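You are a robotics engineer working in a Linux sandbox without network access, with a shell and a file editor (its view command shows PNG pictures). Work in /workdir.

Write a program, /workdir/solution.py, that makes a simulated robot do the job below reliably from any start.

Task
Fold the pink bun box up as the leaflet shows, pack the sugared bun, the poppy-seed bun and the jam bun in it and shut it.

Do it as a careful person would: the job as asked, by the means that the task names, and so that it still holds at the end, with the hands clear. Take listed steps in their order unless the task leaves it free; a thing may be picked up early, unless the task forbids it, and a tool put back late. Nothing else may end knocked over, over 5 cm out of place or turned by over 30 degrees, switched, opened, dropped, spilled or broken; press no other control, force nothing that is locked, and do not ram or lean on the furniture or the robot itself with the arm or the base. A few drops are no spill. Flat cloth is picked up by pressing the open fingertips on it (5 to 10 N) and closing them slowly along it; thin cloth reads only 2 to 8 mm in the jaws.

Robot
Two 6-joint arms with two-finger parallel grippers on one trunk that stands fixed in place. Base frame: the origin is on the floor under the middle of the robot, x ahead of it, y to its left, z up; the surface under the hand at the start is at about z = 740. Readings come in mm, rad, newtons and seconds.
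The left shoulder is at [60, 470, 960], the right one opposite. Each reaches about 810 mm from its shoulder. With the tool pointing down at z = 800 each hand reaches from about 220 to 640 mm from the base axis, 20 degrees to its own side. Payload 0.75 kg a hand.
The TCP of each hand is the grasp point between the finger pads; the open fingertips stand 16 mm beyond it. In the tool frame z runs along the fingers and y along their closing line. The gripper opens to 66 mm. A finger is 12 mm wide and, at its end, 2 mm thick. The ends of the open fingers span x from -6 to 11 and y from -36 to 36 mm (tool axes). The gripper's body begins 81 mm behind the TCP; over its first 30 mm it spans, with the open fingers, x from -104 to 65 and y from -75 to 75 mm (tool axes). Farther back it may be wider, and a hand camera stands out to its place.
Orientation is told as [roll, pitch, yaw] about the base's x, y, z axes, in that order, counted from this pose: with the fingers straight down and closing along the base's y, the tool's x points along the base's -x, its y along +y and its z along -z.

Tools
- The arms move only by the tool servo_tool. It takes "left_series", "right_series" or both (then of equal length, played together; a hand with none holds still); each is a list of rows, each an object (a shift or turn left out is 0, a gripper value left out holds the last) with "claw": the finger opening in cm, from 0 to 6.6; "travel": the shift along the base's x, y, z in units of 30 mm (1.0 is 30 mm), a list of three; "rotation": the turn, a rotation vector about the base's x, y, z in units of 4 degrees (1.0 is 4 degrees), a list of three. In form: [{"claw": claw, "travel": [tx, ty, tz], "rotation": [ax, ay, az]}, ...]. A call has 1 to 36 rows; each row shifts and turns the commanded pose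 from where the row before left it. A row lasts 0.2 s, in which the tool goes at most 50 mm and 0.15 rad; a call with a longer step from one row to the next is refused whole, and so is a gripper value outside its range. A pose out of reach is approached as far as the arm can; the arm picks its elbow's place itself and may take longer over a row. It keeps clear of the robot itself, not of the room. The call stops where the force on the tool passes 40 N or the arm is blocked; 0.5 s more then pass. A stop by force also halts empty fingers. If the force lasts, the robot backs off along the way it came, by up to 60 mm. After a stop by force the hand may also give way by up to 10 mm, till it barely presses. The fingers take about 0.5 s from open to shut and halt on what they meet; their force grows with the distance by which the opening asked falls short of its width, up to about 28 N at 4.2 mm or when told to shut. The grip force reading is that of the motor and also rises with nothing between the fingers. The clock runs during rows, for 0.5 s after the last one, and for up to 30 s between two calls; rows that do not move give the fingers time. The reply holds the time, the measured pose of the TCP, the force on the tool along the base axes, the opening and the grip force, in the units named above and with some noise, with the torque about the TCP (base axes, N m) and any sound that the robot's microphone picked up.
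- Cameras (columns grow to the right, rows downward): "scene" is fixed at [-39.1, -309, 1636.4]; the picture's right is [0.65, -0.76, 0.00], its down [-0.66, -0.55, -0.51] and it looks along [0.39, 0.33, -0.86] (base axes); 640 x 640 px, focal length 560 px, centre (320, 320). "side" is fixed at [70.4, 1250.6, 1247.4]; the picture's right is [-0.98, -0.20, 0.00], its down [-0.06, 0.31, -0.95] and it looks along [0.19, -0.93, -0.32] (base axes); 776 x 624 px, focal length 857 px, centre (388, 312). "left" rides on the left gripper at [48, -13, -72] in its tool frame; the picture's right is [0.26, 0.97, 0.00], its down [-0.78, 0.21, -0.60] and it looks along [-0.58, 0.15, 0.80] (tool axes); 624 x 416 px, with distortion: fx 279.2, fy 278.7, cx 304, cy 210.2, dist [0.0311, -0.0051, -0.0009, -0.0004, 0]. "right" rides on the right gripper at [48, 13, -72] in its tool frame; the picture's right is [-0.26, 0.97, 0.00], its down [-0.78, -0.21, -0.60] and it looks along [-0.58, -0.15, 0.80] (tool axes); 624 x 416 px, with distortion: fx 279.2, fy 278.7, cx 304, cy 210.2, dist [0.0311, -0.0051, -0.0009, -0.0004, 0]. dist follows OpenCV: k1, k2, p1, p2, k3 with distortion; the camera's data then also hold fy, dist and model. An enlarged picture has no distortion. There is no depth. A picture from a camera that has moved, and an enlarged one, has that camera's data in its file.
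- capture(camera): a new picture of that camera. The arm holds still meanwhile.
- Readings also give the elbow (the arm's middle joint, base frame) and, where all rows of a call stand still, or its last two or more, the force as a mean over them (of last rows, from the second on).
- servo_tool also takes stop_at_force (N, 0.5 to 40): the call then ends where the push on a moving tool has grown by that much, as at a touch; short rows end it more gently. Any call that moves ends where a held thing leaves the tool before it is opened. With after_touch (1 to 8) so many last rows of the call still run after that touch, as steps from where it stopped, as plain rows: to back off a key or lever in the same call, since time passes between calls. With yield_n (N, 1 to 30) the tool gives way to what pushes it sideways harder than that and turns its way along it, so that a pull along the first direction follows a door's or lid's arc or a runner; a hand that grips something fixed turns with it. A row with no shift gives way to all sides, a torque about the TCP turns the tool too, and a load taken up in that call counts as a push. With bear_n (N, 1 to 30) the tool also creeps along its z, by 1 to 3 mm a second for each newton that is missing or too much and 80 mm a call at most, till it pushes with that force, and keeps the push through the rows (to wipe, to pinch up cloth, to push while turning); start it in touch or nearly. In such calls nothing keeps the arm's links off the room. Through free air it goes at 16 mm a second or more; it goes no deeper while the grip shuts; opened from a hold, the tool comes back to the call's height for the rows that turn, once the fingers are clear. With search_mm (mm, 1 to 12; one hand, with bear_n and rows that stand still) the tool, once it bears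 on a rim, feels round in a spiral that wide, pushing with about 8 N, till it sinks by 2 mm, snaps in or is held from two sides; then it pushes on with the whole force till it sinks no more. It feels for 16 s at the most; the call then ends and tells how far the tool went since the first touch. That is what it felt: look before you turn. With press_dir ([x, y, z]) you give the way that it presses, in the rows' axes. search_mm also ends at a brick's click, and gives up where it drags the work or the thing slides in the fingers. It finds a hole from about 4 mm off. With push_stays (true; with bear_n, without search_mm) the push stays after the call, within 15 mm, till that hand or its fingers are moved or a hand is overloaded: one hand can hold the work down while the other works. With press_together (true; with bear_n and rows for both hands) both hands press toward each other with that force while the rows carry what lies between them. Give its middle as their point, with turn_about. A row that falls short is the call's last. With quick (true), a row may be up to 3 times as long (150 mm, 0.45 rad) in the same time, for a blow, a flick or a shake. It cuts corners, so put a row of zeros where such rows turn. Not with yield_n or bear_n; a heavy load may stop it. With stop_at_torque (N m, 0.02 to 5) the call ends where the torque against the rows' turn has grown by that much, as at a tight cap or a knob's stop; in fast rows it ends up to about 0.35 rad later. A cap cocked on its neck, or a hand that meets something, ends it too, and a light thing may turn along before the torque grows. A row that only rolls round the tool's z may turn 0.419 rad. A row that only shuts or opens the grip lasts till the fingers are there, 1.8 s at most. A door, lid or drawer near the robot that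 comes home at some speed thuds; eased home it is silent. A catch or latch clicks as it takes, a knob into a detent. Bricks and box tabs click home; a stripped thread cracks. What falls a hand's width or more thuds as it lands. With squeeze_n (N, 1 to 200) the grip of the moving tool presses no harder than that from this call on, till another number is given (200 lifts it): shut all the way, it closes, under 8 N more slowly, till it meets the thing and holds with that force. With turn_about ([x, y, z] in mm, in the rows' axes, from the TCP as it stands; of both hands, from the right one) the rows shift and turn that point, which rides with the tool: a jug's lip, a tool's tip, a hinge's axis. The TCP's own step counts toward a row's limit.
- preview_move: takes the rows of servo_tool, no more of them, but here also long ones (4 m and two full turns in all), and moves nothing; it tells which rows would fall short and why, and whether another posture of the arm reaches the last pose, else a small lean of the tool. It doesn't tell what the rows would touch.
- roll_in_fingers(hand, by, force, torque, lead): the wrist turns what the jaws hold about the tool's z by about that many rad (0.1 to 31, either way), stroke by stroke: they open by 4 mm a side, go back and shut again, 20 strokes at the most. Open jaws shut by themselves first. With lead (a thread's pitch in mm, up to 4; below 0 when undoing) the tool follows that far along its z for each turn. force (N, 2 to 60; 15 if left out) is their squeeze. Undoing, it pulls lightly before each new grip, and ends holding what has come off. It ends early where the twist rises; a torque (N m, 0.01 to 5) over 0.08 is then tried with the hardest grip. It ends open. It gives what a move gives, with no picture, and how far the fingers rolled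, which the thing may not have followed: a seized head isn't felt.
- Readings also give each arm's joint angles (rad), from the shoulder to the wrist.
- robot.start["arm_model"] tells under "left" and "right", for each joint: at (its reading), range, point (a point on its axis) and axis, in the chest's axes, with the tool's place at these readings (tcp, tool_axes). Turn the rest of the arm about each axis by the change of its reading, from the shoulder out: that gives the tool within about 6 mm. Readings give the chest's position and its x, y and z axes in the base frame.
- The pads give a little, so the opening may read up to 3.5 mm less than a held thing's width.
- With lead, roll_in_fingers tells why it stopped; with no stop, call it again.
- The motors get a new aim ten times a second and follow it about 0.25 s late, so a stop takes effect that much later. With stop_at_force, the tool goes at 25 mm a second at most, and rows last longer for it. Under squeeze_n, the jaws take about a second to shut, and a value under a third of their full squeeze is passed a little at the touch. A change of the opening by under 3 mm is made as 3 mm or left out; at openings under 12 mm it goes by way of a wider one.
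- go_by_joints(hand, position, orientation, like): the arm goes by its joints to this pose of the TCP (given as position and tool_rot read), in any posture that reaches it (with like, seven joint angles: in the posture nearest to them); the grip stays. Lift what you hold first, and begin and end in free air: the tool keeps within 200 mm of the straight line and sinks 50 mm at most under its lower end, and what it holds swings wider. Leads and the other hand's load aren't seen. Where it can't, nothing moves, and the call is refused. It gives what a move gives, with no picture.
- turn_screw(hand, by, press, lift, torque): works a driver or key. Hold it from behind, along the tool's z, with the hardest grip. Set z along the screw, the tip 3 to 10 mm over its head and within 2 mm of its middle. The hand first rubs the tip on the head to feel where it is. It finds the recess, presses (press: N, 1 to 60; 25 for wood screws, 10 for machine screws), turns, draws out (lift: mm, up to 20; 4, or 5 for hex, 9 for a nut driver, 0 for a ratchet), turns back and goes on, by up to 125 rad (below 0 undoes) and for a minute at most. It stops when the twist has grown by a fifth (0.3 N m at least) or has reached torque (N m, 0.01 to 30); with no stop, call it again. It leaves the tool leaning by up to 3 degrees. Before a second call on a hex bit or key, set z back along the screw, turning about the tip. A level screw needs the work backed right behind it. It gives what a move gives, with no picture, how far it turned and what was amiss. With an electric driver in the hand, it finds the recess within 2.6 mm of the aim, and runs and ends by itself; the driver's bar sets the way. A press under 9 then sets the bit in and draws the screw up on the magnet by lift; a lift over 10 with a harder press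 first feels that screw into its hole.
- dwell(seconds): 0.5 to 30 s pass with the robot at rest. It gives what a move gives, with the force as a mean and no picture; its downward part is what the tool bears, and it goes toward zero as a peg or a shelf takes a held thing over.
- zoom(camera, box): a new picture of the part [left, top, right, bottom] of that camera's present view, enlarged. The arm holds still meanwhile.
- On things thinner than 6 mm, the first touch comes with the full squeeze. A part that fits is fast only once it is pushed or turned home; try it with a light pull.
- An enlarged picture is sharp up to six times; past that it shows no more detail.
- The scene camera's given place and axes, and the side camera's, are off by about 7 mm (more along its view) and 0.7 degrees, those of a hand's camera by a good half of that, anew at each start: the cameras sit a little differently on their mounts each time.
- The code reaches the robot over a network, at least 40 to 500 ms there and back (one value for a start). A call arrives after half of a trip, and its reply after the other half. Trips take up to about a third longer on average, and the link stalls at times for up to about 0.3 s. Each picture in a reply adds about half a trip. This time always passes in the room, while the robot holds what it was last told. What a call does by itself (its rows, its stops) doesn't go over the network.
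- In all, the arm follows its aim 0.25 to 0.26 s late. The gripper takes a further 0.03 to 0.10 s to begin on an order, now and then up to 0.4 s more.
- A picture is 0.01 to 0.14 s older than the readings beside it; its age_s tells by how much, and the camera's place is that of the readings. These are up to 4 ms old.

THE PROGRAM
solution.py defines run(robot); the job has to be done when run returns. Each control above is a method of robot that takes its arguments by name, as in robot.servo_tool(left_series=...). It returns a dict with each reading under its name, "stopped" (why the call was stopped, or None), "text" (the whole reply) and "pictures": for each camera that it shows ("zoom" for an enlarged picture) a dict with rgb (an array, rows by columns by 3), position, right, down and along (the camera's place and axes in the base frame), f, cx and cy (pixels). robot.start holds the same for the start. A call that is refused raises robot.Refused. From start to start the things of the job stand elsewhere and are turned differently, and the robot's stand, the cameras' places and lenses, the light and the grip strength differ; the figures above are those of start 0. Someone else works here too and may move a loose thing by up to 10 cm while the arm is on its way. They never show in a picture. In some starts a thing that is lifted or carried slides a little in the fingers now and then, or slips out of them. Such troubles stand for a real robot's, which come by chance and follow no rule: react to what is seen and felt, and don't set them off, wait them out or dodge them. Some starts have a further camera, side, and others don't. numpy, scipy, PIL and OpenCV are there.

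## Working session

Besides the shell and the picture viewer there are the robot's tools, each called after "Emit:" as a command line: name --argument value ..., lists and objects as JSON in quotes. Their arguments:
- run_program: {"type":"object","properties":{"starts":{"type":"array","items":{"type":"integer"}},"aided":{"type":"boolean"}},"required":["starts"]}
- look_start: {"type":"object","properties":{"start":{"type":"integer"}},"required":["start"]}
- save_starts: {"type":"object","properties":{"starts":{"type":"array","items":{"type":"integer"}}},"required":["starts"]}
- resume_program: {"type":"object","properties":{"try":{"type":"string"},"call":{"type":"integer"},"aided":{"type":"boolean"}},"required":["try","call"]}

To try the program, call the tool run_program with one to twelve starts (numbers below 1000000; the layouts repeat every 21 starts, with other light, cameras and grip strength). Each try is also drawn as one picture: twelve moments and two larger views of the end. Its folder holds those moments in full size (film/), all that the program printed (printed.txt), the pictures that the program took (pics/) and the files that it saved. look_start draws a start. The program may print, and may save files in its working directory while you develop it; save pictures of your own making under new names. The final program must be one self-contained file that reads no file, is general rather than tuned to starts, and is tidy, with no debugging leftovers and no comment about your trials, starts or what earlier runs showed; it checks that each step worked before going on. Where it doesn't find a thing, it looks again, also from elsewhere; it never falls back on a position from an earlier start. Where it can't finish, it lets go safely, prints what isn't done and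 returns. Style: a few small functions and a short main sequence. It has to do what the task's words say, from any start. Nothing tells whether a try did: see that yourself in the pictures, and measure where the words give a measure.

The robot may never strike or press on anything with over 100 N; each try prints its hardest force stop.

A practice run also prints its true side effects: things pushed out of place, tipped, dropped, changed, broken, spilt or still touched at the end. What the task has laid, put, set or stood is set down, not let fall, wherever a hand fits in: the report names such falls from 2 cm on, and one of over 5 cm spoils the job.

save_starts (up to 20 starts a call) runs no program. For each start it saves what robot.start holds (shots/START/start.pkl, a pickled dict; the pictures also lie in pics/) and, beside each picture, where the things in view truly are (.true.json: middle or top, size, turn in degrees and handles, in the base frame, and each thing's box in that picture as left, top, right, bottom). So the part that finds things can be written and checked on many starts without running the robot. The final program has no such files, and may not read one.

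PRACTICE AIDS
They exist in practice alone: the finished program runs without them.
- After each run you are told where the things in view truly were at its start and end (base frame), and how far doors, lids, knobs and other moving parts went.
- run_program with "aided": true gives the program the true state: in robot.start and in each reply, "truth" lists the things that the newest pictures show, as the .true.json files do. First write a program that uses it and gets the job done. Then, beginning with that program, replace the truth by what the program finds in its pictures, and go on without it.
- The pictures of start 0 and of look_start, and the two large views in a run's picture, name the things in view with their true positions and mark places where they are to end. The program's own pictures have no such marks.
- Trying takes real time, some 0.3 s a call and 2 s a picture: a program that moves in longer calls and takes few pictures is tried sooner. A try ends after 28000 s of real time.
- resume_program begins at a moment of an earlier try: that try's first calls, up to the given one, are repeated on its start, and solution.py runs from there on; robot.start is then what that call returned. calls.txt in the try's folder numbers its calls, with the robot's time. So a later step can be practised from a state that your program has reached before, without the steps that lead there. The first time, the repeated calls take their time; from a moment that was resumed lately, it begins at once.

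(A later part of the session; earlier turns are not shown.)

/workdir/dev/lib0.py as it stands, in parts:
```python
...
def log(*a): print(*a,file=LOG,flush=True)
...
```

```bash
cd /workdir; cat > dev/core.py <<'E'
import cv2
import numpy as np
from scipy.ndimage import map_coordinates
from scipy.optimize import least_squares
from scipy.spatial.transform import Rotation

# Lengths are in mm, forces in N; angles are in degrees except for joints and rotation vectors.

TABLE = 740.0
UP = np.array([0.0, 0.0, 1.0])
DOWNWARD = np.diag([-1.0, 1.0, -1.0])


class Trouble(Exception):
    """A step cannot be done or did not work."""


def vec(*values):
    return np.array(values, float)


def unit(v):
    return v / (np.linalg.norm(v, axis=-1, keepdims=True) + 1e-12)


def rotation(v):
    return cv2.Rodrigues(np.asarray(v, float))[0]


def rotvec(R):
    return Rotation.from_matrix(R).as_rotvec()


def about_x(deg):
    return rotation([np.radians(deg), 0, 0])


def about_y(deg):
    return rotation([0, np.radians(deg), 0])


def about_z(deg):
    return rotation([0, 0, np.radians(deg)])


# ---------------------------------------------------------------- arms

LINKS = np.array([[0, 0, 0], [59.55, 0, 299.7], [0, 0, 200], [0, 0, 100], [0, 0, 104.7], [0, 0, 95]])
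JOINT_LOW = vec(-3.0, -1.78, 0.1, -3.0, -1.8, -3.0)
JOINT_HIGH = vec(3.0, 1.2, 3.05, 3.0, 2.15, 3.0)
STIFFNESS = vec(65, 280, 250, 50, 75, 25)
TIP_X, TIP_Z = 3.0, 16.0


class Pose:
    """Where the point between the fingertips is to be, with the opening and the push to exert."""

    def __init__(self, tip, R, claw=None, push=(0, 0, 0)):
        self.tip, self.R, self.claw, self.push = np.array(tip, float), R, claw, np.array(push, float)

    def moved(self, shift=(0, 0, 0), claw=None, push=(0, 0, 0)):
        return Pose(self.tip + shift, self.R, self.claw if claw is None else claw, push)

    def toward(self, other, part):
        R = rotation(rotvec(other.R @ self.R.T) * part) @ self.R
        return Pose(self.tip + (other.tip - self.tip) * part, R, self.claw + (other.claw - self.claw) * part,
                    self.push + (other.push - self.push) * part)


class Arm:
    """Kinematics of one arm, the errors of its readings, and the give of its joints."""

    def __init__(self, name, reply):
        self.name, self.side = name, 1 if name == 'left' else -1
        self.shoulder = vec(60, 470 * self.side, 960.2)
        self.axes = np.array([[0, 0, -1], [0, 1, 0], [0, 1, 0], [0, 0, -1], [0, 1, 0], [0, 0, -1]], float)
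        self.axes[:, 2] *= self.side
        self.error = np.zeros((3, 6))
        self.bias = np.zeros(6)
        self.read(reply)
        self.aim = self.forward(self.q + self.sag(self.q))[:2]
        self.goal = self.pose()

    def read(self, reply):
        R = Rotation.from_euler('xyz', reply[self.name + '_tool_rot']).as_matrix() @ DOWNWARD
        self.reading = np.array(reply[self.name + '_position']), R
        joints = np.delete(reply[self.name + '_joint angles'], 2)
        p, Q, J = self.forward(joints)[:3]
        miss = np.r_[(self.reading[0] - p) / 1000, rotvec(R @ Q.T) * 0.1]
        J = J * vec(1, 1, 1, 0.1, 0.1, 0.1)[:, None]
        self.q = joints + np.linalg.solve(J.T @ J + 0.01 * np.eye(6), J.T @ miss)
        self.width = reply[self.name + '_width']
        self.force = np.array(reply.get(self.name + '_mean force', reply[self.name + '_wrist_force']))

    def forward(self, q):
        p, R, points, axes = self.shoulder, np.eye(3), [], []
        for axis, angle, link in zip(self.axes, q, LINKS):
            points.append(p)
            axes.append(R @ axis)
            R = R @ rotation(axis * angle)
            p = p + R @ link
        points, axes = np.array(points), np.array(axes)
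        return p, R, np.vstack([np.cross(axes, p - points).T / 1000, axes.T]), points

    def inverse(self, p, R, near):
        wrist = p - R[:, 2] * (LINKS[4, 2] + LINKS[5, 2]) - self.shoulder
        far, upper, fore = np.linalg.norm(wrist), np.linalg.norm(LINKS[1]), LINKS[2, 2] + LINKS[3, 2]
        if not 100 < far < upper + fore - 1:
            raise Trouble(f'a pose is out of the {self.name} arm\'s reach')
        heading, slope = np.arctan2(wrist[1], wrist[0]), np.arctan2(np.hypot(*wrist[:2]), wrist[2])
        lift = slope - np.arccos((upper ** 2 + far ** 2 - fore ** 2) / (2 * upper * far))
        lift -= np.arctan2(LINKS[1, 0], LINKS[1, 2])
        dip = slope + np.arccos((fore ** 2 + far ** 2 - upper ** 2) / (2 * fore * far))
        M = (rotation([0, 0, heading]) @ rotation([0, dip, 0])).T @ R
        a, b, c = np.arctan2(M[1, 2], M[0, 2]), np.arccos(np.clip(M[2, 2], -1, 1)), np.arctan2(M[2, 1], -M[2, 0])
        options = np.array([[heading, lift, dip - lift, a, b, c], [heading, lift, dip - lift, a + np.pi, -b, c + np.pi]])
        options[:, [0, 3, 5]] *= -self.side
        options = near + (options - near + np.pi) % (2 * np.pi) - np.pi
        return options[np.argmin(np.abs(options - near).sum(1))]

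    def weight(self, q):
        """Torque of the links' weight about each joint, in N m."""
        p, R, J, points = self.forward(q)
        centres = [(points[1] + points[2]) / 2, (points[2] + points[4]) / 2, points[4] * 0.45 + p * 0.55 - R[:, 0] * 12]
        torque = np.zeros(6)
        for centre, newtons, last in zip(centres, (7.8, 7.8, 8.8), (2, 3, 6)):
            torque[:last] += (np.cross(centre - points, -UP) * J[3:].T).sum(1)[:last] * newtons / 1000
        return torque

    def sag(self, q):
        return self.bias - self.weight(q) * vec(0, 2.1, 3.0, 8, 10, 0) / 1000

    def friction(self, q):
        return (vec(3.5, 3.5, 3.5, 3, 2.5, 5) + np.abs(self.weight(q)) * vec(0, 1.25, 1.6, 0, 0, 0)) / 1000

    def correction(self, q, error=None):
        """Shift and turn from the tool's pose as read to its true one."""
        error = self.error if error is None else error
        p, _, J, _ = self.forward(q)
        twist = J @ error[0] + np.r_[error[1, 3:] + np.cross(error[1, :3], p - self.shoulder) / 1000, error[1, :3]]
        return twist[:3], rotation(twist[3:] / 1000)

    def pose(self):
        shift, turn = self.correction(self.q)
        R = turn @ self.reading[1]
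        return Pose(self.reading[0] + shift + R @ vec(TIP_X, 0, TIP_Z), R, self.width)

    def joints_for(self, pose, near):
        tcp = pose.tip - pose.R @ vec(TIP_X, 0, TIP_Z)
        q = near
        for _ in range(2):
            shift, turn = self.correction(q)
            q = self.inverse(tcp - shift, turn.T @ pose.R, near)
        if (q < JOINT_LOW).any() or (q > JOINT_HIGH).any():
            raise Trouble(f'a pose is beyond the {self.name} arm\'s joints')
        return q

    def rows(self, poses):
        """Servo rows through the poses, led ahead by what friction, weight and the push take away."""
        rows, q, lead = [], self.q, np.zeros(6)
        for pose in poses + [poses[-1], None]:
            if pose is None:
                pose, lead = poses[-1], lead * 0
            ahead = self.joints_for(pose, q)
            lead = np.where(np.abs(ahead - q) > 4e-4, np.sign(ahead - q), lead)
            q = ahead
            load = self.forward(q)[2][:3].T @ pose.push / STIFFNESS
            p, R = self.forward(q + lead * self.friction(q) + self.sag(q) + load)[:2]
            rows.append((p, R, pose.claw))
        self.goal, self.goal_q = poses[-1], q
        return rows


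class Hands:
    """Moves both arms along paths of poses."""

    def __init__(self, robot):
        self.robot = robot
        self.arms = {name: Arm(name, robot.start) for name in ('left', 'right')}
        self.heard = ''

    def take(self, reply):
        for arm in self.arms.values():
            arm.read(reply)
        self.heard += ' '.join(line for line in reply['text'].lower().split('\n') if 'click' in line)
        return reply

    def place(self, name, pose):
        """Go by the joints, which also makes the commanded pose known."""
        arm = self.arms[name]
        q = arm.joints_for(pose, vec(0, 0, 1.5, 0, 1.5, 0))
        p, R = arm.forward(q + arm.sag(q))[:2]
        angles = Rotation.from_matrix(R @ DOWNWARD).as_euler('xyz')
        self.take(self.robot.go_by_joints(hand=name, position=p.tolist(), orientation=angles.tolist(),
                                          like=np.insert(q, 2, 0).tolist()))
        arm.aim, arm.goal = (p, R), pose.moved(claw=arm.goal.claw)

    def sample(self, paths, step, turn):
        """Cut paths with equally many poses into steps that both hands take together."""
        last = {name: self.arms[name].goal for name in paths}
        steps = {name: [] for name in paths}
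        for i in range(max(map(len, paths.values()))):
            ahead = {name: path[min(i, len(path) - 1)] for name, path in paths.items()}
            count = 1
            for name, pose in ahead.items():
                pose = ahead[name] = pose.moved(claw=last[name].claw if pose.claw is None else None, push=pose.push)
                count = max(count, np.linalg.norm(pose.tip - last[name].tip) / step,
                            np.degrees(np.linalg.norm(rotvec(pose.R @ last[name].R.T))) / turn,
                            abs(pose.claw - last[name].claw) / 22, np.linalg.norm(pose.push - last[name].push) / 5)
            count = int(np.ceil(count - 1e-6))
            for name, pose in ahead.items():
                steps[name] += [last[name].toward(pose, (k + 1) / count) for k in range(count)]
            last = ahead
        return steps

    def move(self, paths, step=25, turn=6, **options):
        """Follow the paths, given by hand as a pose or a list of poses. Tells why it was stopped, if it was."""
        paths = {name: path if isinstance(path, list) else [path] for name, path in paths.items()}
        aims = {name: self.arms[name].rows(poses) for name, poses in self.sample(paths, step, turn).items()}
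        series = {name + '_series': [] for name in aims}
        for row in zip(*aims.values()):
            shifts = [(p - self.arms[name].aim[0], rotvec(R @ self.arms[name].aim[1].T))
                      for name, (p, R, _) in zip(aims, row)]
            parts = int(max(max(np.linalg.norm(d) / 49, np.linalg.norm(w) / 0.147) for d, w in shifts)) + 1
            for name, (p, R, claw), (d, w) in zip(aims, row, shifts):
                series[name + '_series'] += [{'travel': (d / 30 / parts).tolist(), 'claw': float(np.clip(claw / 10, 0, 6.6)),
                                              'rotation': (np.degrees(w) / 4 / parts).tolist()}] * parts
                self.arms[name].aim = p, R
        for i in range(0, len(next(iter(series.values()))), 36):
            reply = self.take(self.robot.servo_tool(**{key: rows[i:i + 36] for key, rows in series.items()}, **options))
            if reply['stopped']:
                for name in aims:
                    arm = self.arms[name]
                    arm.aim, arm.goal = arm.reading, arm.pose().moved(claw=arm.goal.claw)
                return reply['stopped']
        return None

    def settle(self, paths, within=1.0, **options):
        """Move through free air, then creep up on the last poses until the readings agree."""
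        stopped = self.move(paths, **options)
        for _ in range(4):
            off = {name: self.arms[name].goal for name in paths
                   if np.linalg.norm(self.arms[name].pose().tip - self.arms[name].goal.tip) > within}
            if stopped or not off:
                break
            for name in off:
                arm = self.arms[name]
                arm.bias += np.clip(arm.goal_q - arm.q, -0.01, 0.01) * 0.35
            stopped = self.move(off)
        return stopped
E
cat > dev/t4.py <<'E'
import sys,pickle
exec(open('dev/core.py').read())
np.set_printoptions(precision=2,suppress=True,linewidth=200)
def project(P,pc,Rc,c):
    d=(P-pc)@Rc;z=np.maximum(d[...,2],20);x,y=d[...,0]/z,d[...,1]/z
    k1,k2,p1,p2,_=c.get('dist',[0]*5);r=np.minimum(x*x+y*y,3);g=1+k1*r+k2*r*r
    return np.stack([c['cx']+c['f']*(x*g+2*p1*x*y+p2*(r+2*x*x)),c['cy']+c.get('fy',c['f'])*(y*g+p1*(r+2*y*y)+2*p2*x*y)],-1)
def geom(g):
    x0,x1,y,th,a,b,c,d=g;P=[];T=[];N=[]
    for s in (1,-1):
        for p,t,ls,n in (((x0,s*y,16),(1,0,0),np.linspace(1.5,x1-x0-1.5,5),(0,-s,1)),((x0,s*y,16),(-a,s*b,-1),np.linspace(2,30,10),(-1,-s,0)),((x1,s*(y+th),16),(c,s*d,-1),np.linspace(2,30,10),(1,s*.3,0))):
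            for l in ls: P.append(vec(*p)+vec(*t)*l);T.append(unit(vec(*t)));N.append(n)
    return np.array(P),np.array(T),np.array(N,float)
g0=vec(-2,8.5,33,1.4,.44,.103,.23,.466)
L=[]
for s in range(20):
    st=pickle.load(open(f'shots/{s}/start.pkl','rb'))
    for h in ('left','right'):
        c=st['pictures'][h];arm=Arm(h,st);p,R=arm.reading
        U,_,V=np.linalg.svd(np.array([c['right'],c['down'],c['along']]).T)
        pc=R.T@(c['position']-p);Rc=R.T@U@V
        if s==0: print(pc,Rc)
        im=np.log(cv2.GaussianBlur(c['rgb'].astype(np.float32).mean(2),(0,0),.7)+40)
        L.append(dict(c=c,pc=pc,Rc=Rc,im=im,x=np.zeros(6),h=h))
cam=lambda d,x:(d['pc']+x[3:],rotation(x[:3]/1000)@d['Rc'])
g=g0
for it,S in enumerate((30,20,10,5,3,3)):
    P,T,N=geom(g)
    for d in L:
        q=project(P,*cam(d,d['x']),d['c']);t=unit(project(P+T,*cam(d,d['x']),d['c'])-q);n=t[:,::-1]*[1,-1]
        n*=np.sign(((project(P+N,*cam(d,d['x']),d['c'])-q)*n).sum(1))[:,None]
        tt=np.arange(-S-3,S+3.01,.25);pts=q[:,None]+n[:,None]*tt[None,:,None]
        pr=np.exp(map_coordinates(d['im'],[pts[...,1],pts[...,0]],order=1,mode='nearest'))-40
        gr=(pr[:,14:-10]-pr[:,10:-14])*(pr[:,:-24]<70);i=gr.argmax(1);d['ok']=gr.max(1)>8
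        d['tq']=q+n*tt[12:-12][i][:,None];d['n']=n
        f=lambda x:np.r_[((project(P,*cam(d,x),d['c'])-d['tq'])*n).sum(1)*d['ok'],x[:3]/7,x[3:]/4]
        d['x']=least_squares(f,d['x'],loss='soft_l1',f_scale=S/6).x
    if it>1:
        def F(z):
            P=geom(np.r_[z[:2],33,z[2:7]])[0];X=z[7:].reshape(-1,6)
            return np.concatenate([np.r_[((project(P,*cam(d,x),d['c'])-d['tq'])*d['n']).sum(1)*d['ok'],x[:3]/7,x[3:]/4] for d,x in zip(L,X)]+[(z[:7]-np.delete(g0,2))/vec(5,5,1,.02,.02,.02,.02)])
        r=least_squares(F,np.r_[np.delete(g,2),np.concatenate([d['x'] for d in L])],loss='soft_l1',f_scale=.7,max_nfev=6);g=np.insert(r.x[:7],2,33)
        for d,x in zip(L,r.x[7:].reshape(-1,6)): d['x']=x
        print(g.round(3).tolist(),np.median(abs(r.fun)),np.percentile(abs(r.fun),90))
X=np.array([d['x'] for d in L]);print(X[::2].mean(0),X[1::2].mean(0),X.std(0));print(X[26:30],X[14:16])
E
time python3 dev/t4.py
```

```text
[ 49.1  -12.54 -72.13] [[ 0.26 -0.78 -0.57]
 [ 0.97  0.21  0.15]
 [ 0.   -0.59  0.8 ]]
[ 48.    12.24 -72.06] [[-0.26 -0.78 -0.57]
 [ 0.97 -0.21 -0.15]
 [-0.   -0.59  0.8 ]]
[-2.0, 8.5, 33.0, 1.4, 0.44, 0.103, 0.23, 0.466] 0.9200389893040167 2.832517844697784
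[-2.0, 8.5, 33.0, 1.4, 0.44, 0.103, 0.23, 0.466] 0.7342496193914626 2.966350937753009
[-2.0, 8.5, 33.0, 1.4, 0.44, 0.103, 0.23, 0.466] 0.5943541651568998 2.7943151831546644
[-2.0, 8.5, 33.0, 1.4, 0.44, 0.103, 0.23, 0.466] 0.5801405515622189 2.717812013050717
[  1.96 -30.23   1.3    1.91   0.17   2.54] [ -4.29 -30.83  -1.56   1.28   0.1    2.58] [4.63 7.37 3.72 2.94 2.32 4.41]
[[ -0.53 -27.13   5.2    3.76   0.77   5.24]
 [ -1.82 -24.68   2.72   3.38   2.39  -0.64]
 [  2.71 -40.71  -0.39   3.84  -2.89   3.37]
 [ -2.97 -35.34   3.63   8.     1.59  -7.5 ]] [[ -0.71 -26.95   3.99  -0.23   1.22   4.45]
 [ -6.3  -34.04  -2.34   0.51   1.37   1.63]]
real	0m4.614s
user	0m5.470s
sys	0m0.217s
```

```bash
cd /workdir && ls -la . dev runs && cat dev/core.py
```

```text
.:
total 44
drwxr-xr-x  7 agent agent 4096 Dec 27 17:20 .
drwxr-xr-x 22 root  root  4096 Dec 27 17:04 ..
drwxr-xr-x  2 agent agent 4096 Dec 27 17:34 dev
-rwxr-xr-x  1 agent agent  176 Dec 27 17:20 last.sh
-rw-r--r--  1 agent agent  947 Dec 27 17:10 mont.py
drwxr-xr-x  2 agent agent 4096 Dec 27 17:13 pics
drwxr-xr-x 11 agent agent 4096 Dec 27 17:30 runs
drwxr-xr-x 22 agent agent 4096 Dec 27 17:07 shots
-rw-r--r--  1 agent agent 7845 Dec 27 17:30 solution.py
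drwxr-xr-x  3 agent agent 4096 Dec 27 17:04 start0

dev:
total 1316
drwxr-xr-x 2 agent agent    4096 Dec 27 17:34 .
drwxr-xr-x 7 agent agent    4096 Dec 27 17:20 ..
-rw-r--r-- 1 agent agent 1266942 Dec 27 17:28 cal.pkl
-rw-r--r-- 1 agent agent   11443 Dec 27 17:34 core.py
-rw-r--r-- 1 agent agent     681 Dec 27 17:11 e1.py
-rw-r--r-- 1 agent agent     903 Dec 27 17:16 e2.py
-rw-r--r-- 1 agent agent    1243 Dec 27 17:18 e3.py
-rw-r--r-- 1 agent agent    1585 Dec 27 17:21 e4.py
-rw-r--r-- 1 agent agent    2055 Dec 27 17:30 e5.py
-rw-r--r-- 1 agent agent     942 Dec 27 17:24 kin0.py
-rw-r--r-- 1 agent agent    4848 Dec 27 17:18 lib0.py
-rw-r--r-- 1 agent agent    1078 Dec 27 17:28 t1.py
-rw-r--r-- 1 agent agent    1525 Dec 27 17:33 t2.py
-rw-r--r-- 1 agent agent    1715 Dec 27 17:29 t3.py
-rw-r--r-- 1 agent agent    2829 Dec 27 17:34 t4.py
-rw-r--r-- 1 agent agent    4818 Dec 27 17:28 vis0.py

runs:
total 44
drwxr-xr-x 11 agent agent 4096 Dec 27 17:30 .
drwxr-xr-x  7 agent agent 4096 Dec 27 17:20 ..
drwxr-xr-x  4 agent agent 4096 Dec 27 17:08 002_start0
drwxr-xr-x  4 agent agent 4096 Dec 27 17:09 003_start0
drwxr-xr-x  4 agent agent 4096 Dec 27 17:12 004_start14
drwxr-xr-x  4 agent agent 4096 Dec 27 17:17 005_start14
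drwxr-xr-x  4 agent agent 4096 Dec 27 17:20 006_start14
drwxr-xr-x  4 agent agent 4096 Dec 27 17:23 007_start13
drwxr-xr-x  4 agent agent 4096 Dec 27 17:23 007_start14
drwxr-xr-x  4 agent agent 4096 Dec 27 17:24 007_start7
drwxr-xr-x  4 agent agent 4096 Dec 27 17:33 008_start0
import cv2
import numpy as np
from scipy.ndimage import map_coordinates
from scipy.optimize import least_squares
from scipy.spatial.transform import Rotation

# Lengths are in mm, forces in N; angles are in degrees except for joints and rotation vectors.

TABLE = 740.0
UP = np.array([0.0, 0.0, 1.0])
DOWNWARD = np.diag([-1.0, 1.0, -1.0])


class Trouble(Exception):
    """A step cannot be done or did not work."""


def vec(*values):
    return np.array(values, float)


def unit(v):
    return v / (np.linalg.norm(v, axis=-1, keepdims=True) + 1e-12)


def rotation(v):
    return cv2.Rodrigues(np.asarray(v, float))[0]


def rotvec(R):
    return Rotation.from_matrix(R).as_rotvec()


def about_x(deg):
    return rotation([np.radians(deg), 0, 0])


def about_y(deg):
    return rotation([0, np.radians(deg), 0])


def about_z(deg):
    return rotation([0, 0, np.radians(deg)])


# ---------------------------------------------------------------- arms

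LINKS = np.array([[0, 0, 0], [59.55, 0, 299.7], [0, 0, 200], [0, 0, 100], [0, 0, 104.7], [0, 0, 95]])
JOINT_LOW = vec(-3.0, -1.78, 0.1, -3.0, -1.8, -3.0)
JOINT_HIGH = vec(3.0, 1.2, 3.05, 3.0, 2.15, 3.0)
STIFFNESS = vec(65, 280, 250, 50, 75, 25)
TIP_X, TIP_Z = 3.0, 16.0


class Pose:
    """Where the point between the fingertips is to be, with the opening and the push to exert."""

    def __init__(self, tip, R, claw=None, push=(0, 0, 0)):
        self.tip, self.R, self.claw, self.push = np.array(tip, float), R, claw, np.array(push, float)

    def moved(self, shift=(0, 0, 0), claw=None, push=(0, 0, 0)):
        return Pose(self.tip + shift, self.R, self.claw if claw is None else claw, push)

    def toward(self, other, part):
        R = rotation(rotvec(other.R @ self.R.T) * part) @ self.R
        return Pose(self.tip + (other.tip - self.tip) * part, R, self.claw + (other.claw - self.claw) * part,
                    self.push + (other.push - self.push) * part)


class Arm:
    """Kinematics of one arm, the errors of its readings, and the give of its joints."""

    def __init__(self, name, reply):
        self.name, self.side = name, 1 if name == 'left' else -1
        self.shoulder = vec(60, 470 * self.side, 960.2)
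        self.axes = np.array([[0, 0, -1], [0, 1, 0], [0, 1, 0], [0, 0, -1], [0, 1, 0], [0, 0, -1]], float)
        self.axes[:, 2] *= self.side
        self.error = np.zeros((3, 6))
        self.bias = np.zeros(6)
        self.read(reply)
        self.aim = self.forward(self.q + self.sag(self.q))[:2]
        self.goal = self.pose()

    def read(self, reply):
        R = Rotation.from_euler('xyz', reply[self.name + '_tool_rot']).as_matrix() @ DOWNWARD
        self.reading = np.array(reply[self.name + '_position']), R
        joints = np.delete(reply[self.name + '_joint angles'], 2)
        p, Q, J = self.forward(joints)[:3]
        miss = np.r_[(self.reading[0] - p) / 1000, rotvec(R @ Q.T) * 0.1]
        J = J * vec(1, 1, 1, 0.1, 0.1, 0.1)[:, None]
        self.q = joints + np.linalg.solve(J.T @ J + 0.01 * np.eye(6), J.T @ miss)
        self.width = reply[self.name + '_width']
        self.force = np.array(reply.get(self.name + '_mean force', reply[self.name + '_wrist_force']))

    def forward(self, q):
        p, R, points, axes = self.shoulder, np.eye(3), [], []
        for axis, angle, link in zip(self.axes, q, LINKS):
            points.append(p)
            axes.append(R @ axis)
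            R = R @ rotation(axis * angle)
            p = p + R @ link
        points, axes = np.array(points), np.array(axes)
        return p, R, np.vstack([np.cross(axes, p - points).T / 1000, axes.T]), points

    def inverse(self, p, R, near):
        wrist = p - R[:, 2] * (LINKS[4, 2] + LINKS[5, 2]) - self.shoulder
        far, upper, fore = np.linalg.norm(wrist), np.linalg.norm(LINKS[1]), LINKS[2, 2] + LINKS[3, 2]
        if not 100 < far < upper + fore - 1:
            raise Trouble(f'a pose is out of the {self.name} arm\'s reach')
        heading, slope = np.arctan2(wrist[1], wrist[0]), np.arctan2(np.hypot(*wrist[:2]), wrist[2])
        lift = slope - np.arccos((upper ** 2 + far ** 2 - fore ** 2) / (2 * upper * far))
        lift -= np.arctan2(LINKS[1, 0], LINKS[1, 2])
        dip = slope + np.arccos((fore ** 2 + far ** 2 - upper ** 2) / (2 * fore * far))
        M = (rotation([0, 0, heading]) @ rotation([0, dip, 0])).T @ R
        a, b, c = np.arctan2(M[1, 2], M[0, 2]), np.arccos(np.clip(M[2, 2], -1, 1)), np.arctan2(M[2, 1], -M[2, 0])
        options = np.array([[heading, lift, dip - lift, a, b, c], [heading, lift, dip - lift, a + np.pi, -b, c + np.pi]])
        options[:, [0, 3, 5]] *= -self.side
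        options = near + (options - near + np.pi) % (2 * np.pi) - np.pi
        return options[np.argmin(np.abs(options - near).sum(1))]

    def weight(self, q):
        """Torque of the links' weight about each joint, in N m."""
        p, R, J, points = self.forward(q)
        centres = [(points[1] + points[2]) / 2, (points[2] + points[4]) / 2, points[4] * 0.45 + p * 0.55 - R[:, 0] * 12]
        torque = np.zeros(6)
        for centre, newtons, last in zip(centres, (7.8, 7.8, 8.8), (2, 3, 6)):
            torque[:last] += (np.cross(centre - points, -UP) * J[3:].T).sum(1)[:last] * newtons / 1000
        return torque

    def sag(self, q):
        return self.bias - self.weight(q) * vec(0, 2.1, 3.0, 8, 10, 0) / 1000

    def friction(self, q):
        return (vec(3.5, 3.5, 3.5, 3, 2.5, 5) + np.abs(self.weight(q)) * vec(0, 1.25, 1.6, 0, 0, 0)) / 1000

    def correction(self, q, error=None):
        """Shift and turn from the tool's pose as read to its true one."""
        error = self.error if error is None else error
        p, _, J, _ = self.forward(q)
        twist = J @ error[0] + np.r_[error[1, 3:] + np.cross(error[1, :3], p - self.shoulder) / 1000, error[1, :3]]
        return twist[:3], rotation(twist[3:] / 1000)

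    def pose(self):
        shift, turn = self.correction(self.q)
        R = turn @ self.reading[1]
        return Pose(self.reading[0] + shift + R @ vec(TIP_X, 0, TIP_Z), R, self.width)

    def joints_for(self, pose, near):
        tcp = pose.tip - pose.R @ vec(TIP_X, 0, TIP_Z)
        q = near
        for _ in range(2):
            shift, turn = self.correction(q)
            q = self.inverse(tcp - shift, turn.T @ pose.R, near)
        if (q < JOINT_LOW).any() or (q > JOINT_HIGH).any():
            raise Trouble(f'a pose is beyond the {self.name} arm\'s joints')
        return q

    def rows(self, poses):
        """Servo rows through the poses, led ahead by what friction, weight and the push take away."""
        rows, q, lead = [], self.q, np.zeros(6)
        for pose in poses + [poses[-1], None]:
            if pose is None:
                pose, lead = poses[-1], lead * 0
            ahead = self.joints_for(pose, q)
            lead = np.where(np.abs(ahead - q) > 4e-4, np.sign(ahead - q), lead)
            q = ahead
            load = self.forward(q)[2][:3].T @ pose.push / STIFFNESS
            p, R = self.forward(q + lead * self.friction(q) + self.sag(q) + load)[:2]
            rows.append((p, R, pose.claw))
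        self.goal, self.goal_q = poses[-1], q
        return rows


class Hands:
    """Moves both arms along paths of poses."""

    def __init__(self, robot):
        self.robot = robot
        self.arms = {name: Arm(name, robot.start) for name in ('left', 'right')}
        self.heard = ''

    def take(self, reply):
        for arm in self.arms.values():
            arm.read(reply)
        self.heard += ' '.join(line for line in reply['text'].lower().split('\n') if 'click' in line)
        return reply

    def place(self, name, pose):
        """Go by the joints, which also makes the commanded pose known."""
        arm = self.arms[name]
        q = arm.joints_for(pose, vec(0, 0, 1.5, 0, 1.5, 0))
        p, R = arm.forward(q + arm.sag(q))[:2]
        angles = Rotation.from_matrix(R @ DOWNWARD).as_euler('xyz')
        self.take(self.robot.go_by_joints(hand=name, position=p.tolist(), orientation=angles.tolist(),
                                          like=np.insert(q, 2, 0).tolist()))
        arm.aim, arm.goal = (p, R), pose.moved(claw=arm.goal.claw)

    def sample(self, paths, step, turn):
        """Cut paths with equally many poses into steps that both hands take together."""
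        last = {name: self.arms[name].goal for name in paths}
        steps = {name: [] for name in paths}
        for i in range(max(map(len, paths.values()))):
            ahead = {name: path[min(i, len(path) - 1)] for name, path in paths.items()}
            count = 1
            for name, pose in ahead.items():
                pose = ahead[name] = pose.moved(claw=last[name].claw if pose.claw is None else None, push=pose.push)
                count = max(count, np.linalg.norm(pose.tip - last[name].tip) / step,
                            np.degrees(np.linalg.norm(rotvec(pose.R @ last[name].R.T))) / turn,
                            abs(pose.claw - last[name].claw) / 22, np.linalg.norm(pose.push - last[name].push) / 5)
            count = int(np.ceil(count - 1e-6))
            for name, pose in ahead.items():
                steps[name] += [last[name].toward(pose, (k + 1) / count) for k in range(count)]
            last = ahead
        return steps

    def move(self, paths, step=25, turn=6, **options):
        """Follow the paths, given by hand as a pose or a list of poses. Tells why it was stopped, if it was."""
        paths = {name: path if isinstance(path, list) else [path] for name, path in paths.items()}
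        aims = {name: self.arms[name].rows(poses) for name, poses in self.sample(paths, step, turn).items()}
        series = {name + '_series': [] for name in aims}
        for row in zip(*aims.values()):
            shifts = [(p - self.arms[name].aim[0], rotvec(R @ self.arms[name].aim[1].T))
                      for name, (p, R, _) in zip(aims, row)]
            parts = int(max(max(np.linalg.norm(d) / 49, np.linalg.norm(w) / 0.147) for d, w in shifts)) + 1
            for name, (p, R, claw), (d, w) in zip(aims, row, shifts):
                series[name + '_series'] += [{'travel': (d / 30 / parts).tolist(), 'claw': float(np.clip(claw / 10, 0, 6.6)),
                                              'rotation': (np.degrees(w) / 4 / parts).tolist()}] * parts
                self.arms[name].aim = p, R
        for i in range(0, len(next(iter(series.values()))), 36):
            reply = self.take(self.robot.servo_tool(**{key: rows[i:i + 36] for key, rows in series.items()}, **options))
            if reply['stopped']:
                for name in aims:
                    arm = self.arms[name]
                    arm.aim, arm.goal = arm.reading, arm.pose().moved(claw=arm.goal.claw)
                return reply['stopped']
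        return None

    def settle(self, paths, within=1.0, **options):
        """Move through free air, then creep up on the last poses until the readings agree."""
        stopped = self.move(paths, **options)
        for _ in range(4):
            off = {name: self.arms[name].goal for name in paths
                   if np.linalg.norm(self.arms[name].pose().tip - self.arms[name].goal.tip) > within}
            if stopped or not off:
                break
            for name in off:
                arm = self.arms[name]
                arm.bias += np.clip(arm.goal_q - arm.q, -0.01, 0.01) * 0.35
            stopped = self.move(off)
        return stopped
```

```bash
cd /workdir && cat dev/vis0.py && cat dev/lib0.py && cat last.sh mont.py
```

```text
from scipy.optimize import least_squares
from scipy.spatial import cKDTree
HALF=[(276,0),(276,73),(274.4,80.5),(269.5,87),(262.5,91.3),(255,93),(220.5,93),(218.5,97.5),(215,98),(195.5,150.6),(162.3,150.6),(149,142.6),(137.5,133.5),(128.2,123.5),(121.8,113.5),(118.9,106),(117,98),(115.4,102),(113.4,104),(112,126.5),(97.5,151.8),(61,151.8),(55.5,148.5),(53.8,149),(53.8,166),(50.8,168),(48,231),(38,231),(36.5,232.8),(20,232.8),(18,231),(-18,231),(-20,232.8),(-36.5,232.8),(-38,231),(-48,231),(-50.8,168),(-53.8,166),(-53.8,149),(-55.5,148.5),(-61,151.8),(-97.5,151.8),(-112,126.5),(-113.4,104),(-114.7,102),(-114.7,10.6),(-111,9.9),(-107.3,7.5),(-104.9,4),(-104.1,0)]
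OUT=np.array(HALF+[(u,-v) for u,v in HALF[-2:0:-1]],float)
def densify(P,d=0.7):
    pts=[];nr=[]
    for a,b in zip(P,np.roll(P,-1,0)):
        L=np.linalg.norm(b-a);n=max(1,int(L/d))
        pts.append(a+(b-a)*((np.arange(n)+.5)/n)[:,None]);nr.append(np.tile([(b-a)[1]/L,-(b-a)[0]/L],(n,1)))
    return np.vstack(pts),np.vstack(nr)
OP,ON=densify(OUT);OT=cKDTree(OP)
def rays(px,c):
    K=np.array([[c['f'],0,c['cx']],[0,c.get('fy',c['f']),c['cy']],[0,0,1.]])
    n=cv2.undistortPoints(np.asarray(px,float).reshape(-1,1,2),K,np.array(c.get('dist',[0,0,0,0,0]),float))[:,0]
    return np.c_[n,np.ones(len(n))]
def camR(c):
    U,_,V=np.linalg.svd(np.array([c['right'],c['down'],c['along']]).T); return U@V
def pink_edges(rgb):
    im=cv2.GaussianBlur(rgb.astype(np.float32),(0,0),0.8)+4
    a=np.log(im[...,0]/im[...,1]);b=np.log(im[...,2]/im[...,1]);g=im.mean(2)
    m=((a>0.11)&(b>-0.12)&(g>60)).astype(np.uint8)
    m=cv2.morphologyEx(m,cv2.MORPH_OPEN,np.ones((3,3)))
    cs,_=cv2.findContours(m,cv2.RETR_EXTERNAL,cv2.CHAIN_APPROX_NONE)
    dark=cv2.dilate(cv2.morphologyEx((g<62).astype(np.uint8),cv2.MORPH_OPEN,np.ones((4,4))),np.ones((9,9)))
    p=np.vstack([c[:,0] for c in cs if cv2.contourArea(c)>600])
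    ok=(dark[p[:,1],p[:,0]]==0)&(p.min(1)>2)&(p[:,0]<g.shape[1]-3)&(p[:,1]<g.shape[0]-3)
    return p[ok]
def fit_cam(pic,o,F):
    px=pink_edges(pic['rgb'])[::2];r=rays(px,pic)
    Rc=F.T@camR(pic);pc=F.T@(np.array(pic['position'])-o)
    def res(x,full=False):
        d=r@(rv(x[:3]/300)@Rc).T;p=pc+x[3:]
        t=(1.5-p[2])/np.minimum(d[:,2],-0.05);q=(p+d*t[:,None])[:,:2]
        dist,i=OT.query(q);e=np.sign(((q-OP[i])*ON[i]).sum(1))*np.where(dist>1,dist,np.abs(((q-OP[i])*ON[i]).sum(1)))
        e=e*pic['f']/(t*np.linalg.norm(d,axis=1))
        return e if full else np.r_[e,x[:3]/30,x[3:]/15]
    x=np.zeros(6)
    for s in (20,8,3,1): x=least_squares(res,x,loss='cauchy',f_scale=s,diff_step=None,max_nfev=30).x
    e=res(x,True)
    return o+F@(pc+x[3:]),F@rv(x[:3]/300)@Rc,np.median(abs(e)),(abs(e)<1.5).mean()
from scipy.ndimage import map_coordinates
def project(P,pc,Rc,c):
    d=(P-pc)@Rc;z=np.maximum(d[...,2],20);x,y=d[...,0]/z,d[...,1]/z
    k1,k2,p1,p2,_=c.get('dist',[0]*5);r=np.minimum(x*x+y*y,3);g=1+k1*r+k2*r*r
    return np.stack([c['cx']+c['f']*(x*g+2*p1*x*y+p2*(r+2*x*x)),c['cy']+c.get('fy',c['f'])*(y*g+p1*(r+2*y*y)+2*p2*x*y)],-1)
def feats(rgb):
    im=cv2.GaussianBlur(rgb.astype(np.float32),(0,0),0.7)
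    g=im.mean(2);a=(im[...,0]-im[...,1])/(g+15)
    dark=cv2.dilate(cv2.morphologyEx((g<58).astype(np.uint8),cv2.MORPH_OPEN,np.ones((4,4))),np.ones((3,3))).astype(np.float32)
    return a,dark
def find_edges(ft,q,n,S):
    a,dark=ft;t=np.arange(-S-3,S+3.01,.5);pts=q[:,None]+n[:,None]*t[None,:,None];co=[pts[...,1],pts[...,0]]
    pa=map_coordinates(a,co,order=1,mode='nearest');pd=map_coordinates(dark,co,order=0,cval=1)
    k=np.exp(-(np.arange(-6,7)/3)**2/2)*np.arange(-6,7);k/=abs(k).sum()/2
    g=-cv2.filter2D(pa,-1,k[None])[:,6:-6];bad=cv2.dilate(pd,np.ones((1,13)))[:,6:-6];t=t[6:-6]
    sc=np.where(bad>0,0,g);i=np.argmax(sc*(1-.5*(t/S)**2),1);r=np.arange(len(q))
    i=np.clip(i,1,len(t)-2);y0,y1,y2=g[r,i-1],g[r,i],g[r,i+1]
    return t[i]+.25*np.clip((y0-y2)/np.minimum(y0-2*y1+y2,-1e-6),-2,2),(sc[r,i]>.1)&(bad[:,len(t)//2]==0)
SP,SN=densify(OUT,4)
def fit_cam(pic,o,F,pc=None,Rc=None):
    ft=feats(pic['rgb']);P=np.c_[SP,np.full(len(SP),1.5)]@F.T+o;N=np.c_[SN,np.zeros(len(SP))]@F.T;T=np.cross([0,0,1],N)
    if pc is None: pc,Rc=np.array(pic['position']),camR(pic)
    cam=lambda x:(pc+x[3:],rv(x[:3]/1000)@Rc)
    x=np.zeros(6)
    for S in (30,20,12,6,3,3):
        q=project(P,*cam(x),pic);t=project(P+T,*cam(x),pic)-q;t/=np.linalg.norm(t,axis=1)[:,None]+1e-9;n=t[:,::-1]*[1,-1]
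        n*=np.sign(((project(P+N,*cam(x),pic)-q)*n).sum(1))[:,None]
        d,ok=find_edges(ft,q,n,S);tq=(q+n*d[:,None])[ok]
        f=lambda x:((project(P[ok],*cam(x),pic)-tq)*n[ok]).sum(1)
        r=least_squares(lambda x:np.r_[f(x),x[:3]/25*S/10,x[3:]/8*S/10],x,loss='cauchy',f_scale=S/5,max_nfev=15);x=r.x
    e=f(x)
    return *cam(x),r.jac[:-6].T@r.jac[:-6],ok.sum(),(abs(e)<1).sum(),(P[ok],tq,n[ok])
import numpy as np, pickle, time
import cv2
from PIL import Image
from scipy.spatial.transform import Rotation as Rot
np.set_printoptions(precision=1,suppress=True,linewidth=200)
R0=np.diag([-1.,1.,-1.])
def rv(v): return Rot.from_rotvec(v).as_matrix()
def lg(R): return Rot.from_matrix(R).as_rotvec()
def Rx(d): return rv([np.radians(d),0,0])
def Ry(d): return rv([0,np.radians(d),0])
def Rz(d): return rv([0,0,np.radians(d)])
def A(*a): return np.array(a,float)
def proj(p,c):
    d=np.array(p)-c['position']
    return np.array([c['cx']+c['f']*(d@c['right'])/(d@c['along']), c['cy']+c['f']*(d@c['down'])/(d@c['along'])]).T
LOG=open('log.txt','w')
def log(*a): print(*a,file=LOG,flush=True)
class Bot:
    def __init__(s,robot):
        s.r=robot; s.last=robot.start; s.n=0; s.truth={}; s.cams=dict(robot.start.get('pictures',{})); s.calls=0
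        s.cmd={h:s.pose(h) for h in ('left','right')}
        s.note(robot.start)
    def note(s,r):
        if 'left_position' in r: s.last=r
        for t in r.get('truth',[]): s.truth[t['name'].replace('pink bun box','').strip() or 'box']=t
        s.fresh=[t['name'].replace('pink bun box','').strip() for t in r.get('truth',[])]
        return r
    def pose(s,h):
        return np.array(s.last[h+'_position']), Rot.from_euler('xyz',s.last[h+'_tool_rot']).as_matrix()@R0
    def force(s,h): return np.array(s.last.get(h+'_mean force',s.last[h+'_wrist_force']))
    def rows(s,h,path,step,turn):
        p,R=s.cmd[h]; out=[]
        for w in path:
            q,Q=w[0],w[1]; claw=w[2] if len(w)>2 else None
            d=lg(Q@R.T); n=max(1,int(np.ceil(max(np.linalg.norm(q-p)/step,np.linalg.norm(d)/turn))))
            for i in range(n):
                row={'travel':list((q-p)/n/30),'rotation':list(np.degrees(d)/n/4)}
                if claw is not None: row['claw']=claw/10
                out.append(row)
            p,R=np.array(q,float),Q
        s.cmd[h]=(p,R)
        return out
    def go(s,left=None,right=None,step=30,turn=0.12,rest=0,**kw):
        ser={h+'_series':s.rows(h,p if isinstance(p,list) else [p],step,turn) for h,p in (('left',left),('right',right)) if p is not None}
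        n=max(map(len,ser.values()))+rest
        for v in ser.values(): v+= [{'travel':[0,0,0]}]*(n-len(v))
        for i in range(0,n,36):
            r=s.note(s.r.servo_tool(**{k:v[i:i+36] for k,v in ser.items()},**kw)); s.calls+=1
            if r['stopped']:
                log('STOP',r['stopped'])
                for k in ser: s.cmd[k[:-7]]=s.pose(k[:-7])
                break
        if 'sound' in r['text'] or 'heard' in r['text']: log([l for l in r['text'].split('\n') if 'sound' in l or 'heard' in l])
        return r
    def st(s,tag,*hs):
        for h in hs or ('left','right'):
            p,R=s.pose(h)
            log(f'{tag} t={s.last["time"]} {h} p',p,'p-cmd',p-s.cmd[h][0],'dR',np.degrees(lg(R@s.cmd[h][1].T)),'F',s.force(h),'w',s.last[h+'_width'])
    def cap(s,cam,name=None):
        r=s.note(s.r.capture(camera=cam)); pic=r['pictures'][cam]; s.cams[cam]=pic
        if name: s.save(name,pic)
        return pic
    def save(s,name,pic):
        s.n+=1
        Image.fromarray(pic['rgb']).save(f'v{s.n:02d}_{name}.png')
        pickle.dump(dict(pic=pic,read={k:v for k,v in s.last.items() if k!='pictures'},truth=dict(s.truth)),open(f'v{s.n:02d}_{name}.pkl','wb'))
    def zoom(s,cam,p,half,name):
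        c=s.cams[cam]; u=proj(p,c); k=half*c['f']/((np.array(p)-c['position'])@c['along']); H,W=c['rgb'].shape[:2]
        b=[int(max(0,u[0]-k)),int(max(0,u[1]-k*H/W)),int(min(W,u[0]+k)),int(min(H,u[1]+k*H/W))]
        r=s.note(s.r.zoom(camera=cam,box=b)); s.save(name,r['pictures']['zoom'])
    def frame(s):
        b=s.truth['box']; return np.array(b['centre'])*[1,1,0]+[0,0,740], Rz(b['yaw']+90)
    def hinges(s,tag=''):
        b=s.truth['box']
        log(tag,'box',b['centre'],b['yaw'],b['tilt'],{k:t['now'] for k,t in s.truth.items() if 'now' in t and abs(t['now'])>0.5 and k in s.fresh})
def seek(B,tol=1.0,n=5,step=30,**T):
    B.go(step=step,**T)
    for i in range(n):
        nx={}
        for h,w in T.items():
            w=w[-1] if isinstance(w,list) else w
            p,R=B.pose(h);e=w[0]-p;a=lg(w[1]@R.T)
            if np.linalg.norm(e)>tol or np.linalg.norm(a)>0.02: nx[h]=(B.cmd[h][0]+e,rv(a)@B.cmd[h][1])
        if not nx: break
        B.go(**nx)
def shift(B,h,d,**kw): return B.go(**{h:(B.cmd[h][0]+d,B.cmd[h][1])},**kw)
def press(B,h,lag,d=A(0,0,-1),stp=3,hold=None):
    d=d/np.linalg.norm(d);e=0;p0=B.pose(h)[0];moved=False;tot=0
    for i in range(30):
        p=B.pose(h)[0]
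        side=(p0-p)-d*((p0-p)@d)
        shift(B,h,d*stp+(side*0.7 if hold else 0));m=(B.pose(h)[0]-p)@d;tot+=stp
        if m>0.5*stp: moved=True;e=0
        elif moved or tot>15: e+=stp-m
        if e>=lag: break
def tip(B,h,y=0):
    p,R=B.pose(h);return p+R@A(2.5,y,16)
#!/bin/bash
d=$(ls -d runs/* | sort | tail -1); echo $d; cat $d/log.txt; tail -n 12 $d/printed.txt | cut -c1-300
ls $d/v*.png >/dev/null 2>&1 && python3 mont.py "$@" $d/v*.png
import sys
from PIL import Image, ImageDraw
def mont(files,out='pics/a.png',cols=None,w=None):
    ims=[Image.open(f).convert('RGB') for f in files]
    n=len(ims); cols=cols or (1 if n==1 else 2 if n<=4 else 3 if n<=9 else 4)
    w=w or min(max(m.width for m in ims),1600//cols)
    ims=[m.resize((w,int(m.height*w/m.width)),Image.LANCZOS) for m in ims]
    rows=[ims[i:i+cols] for i in range(0,n,cols)]
    W=Image.new('RGB',(w*cols,sum(max(m.height for m in r) for r in rows)))
    y=0;k=0
    for r in rows:
        for i,m in enumerate(r):
            ImageDraw.Draw(m).text((4,4),files[k].split('/')[-1],fill=(255,255,0));k+=1
            W.paste(m,(i*w,y))
        y+=max(m.height for m in r)
    W.save(out)
if __name__=='__main__':
    a=sys.argv[1:];kw={}
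    while a[0].startswith('-'):
        k=a.pop(0);v=a.pop(0)
        if k=='-c':kw['cols']=int(v)
        if k=='-w':kw['w']=int(v)
        if k=='-o':kw['out']=v
    mont(a,**kw)
```

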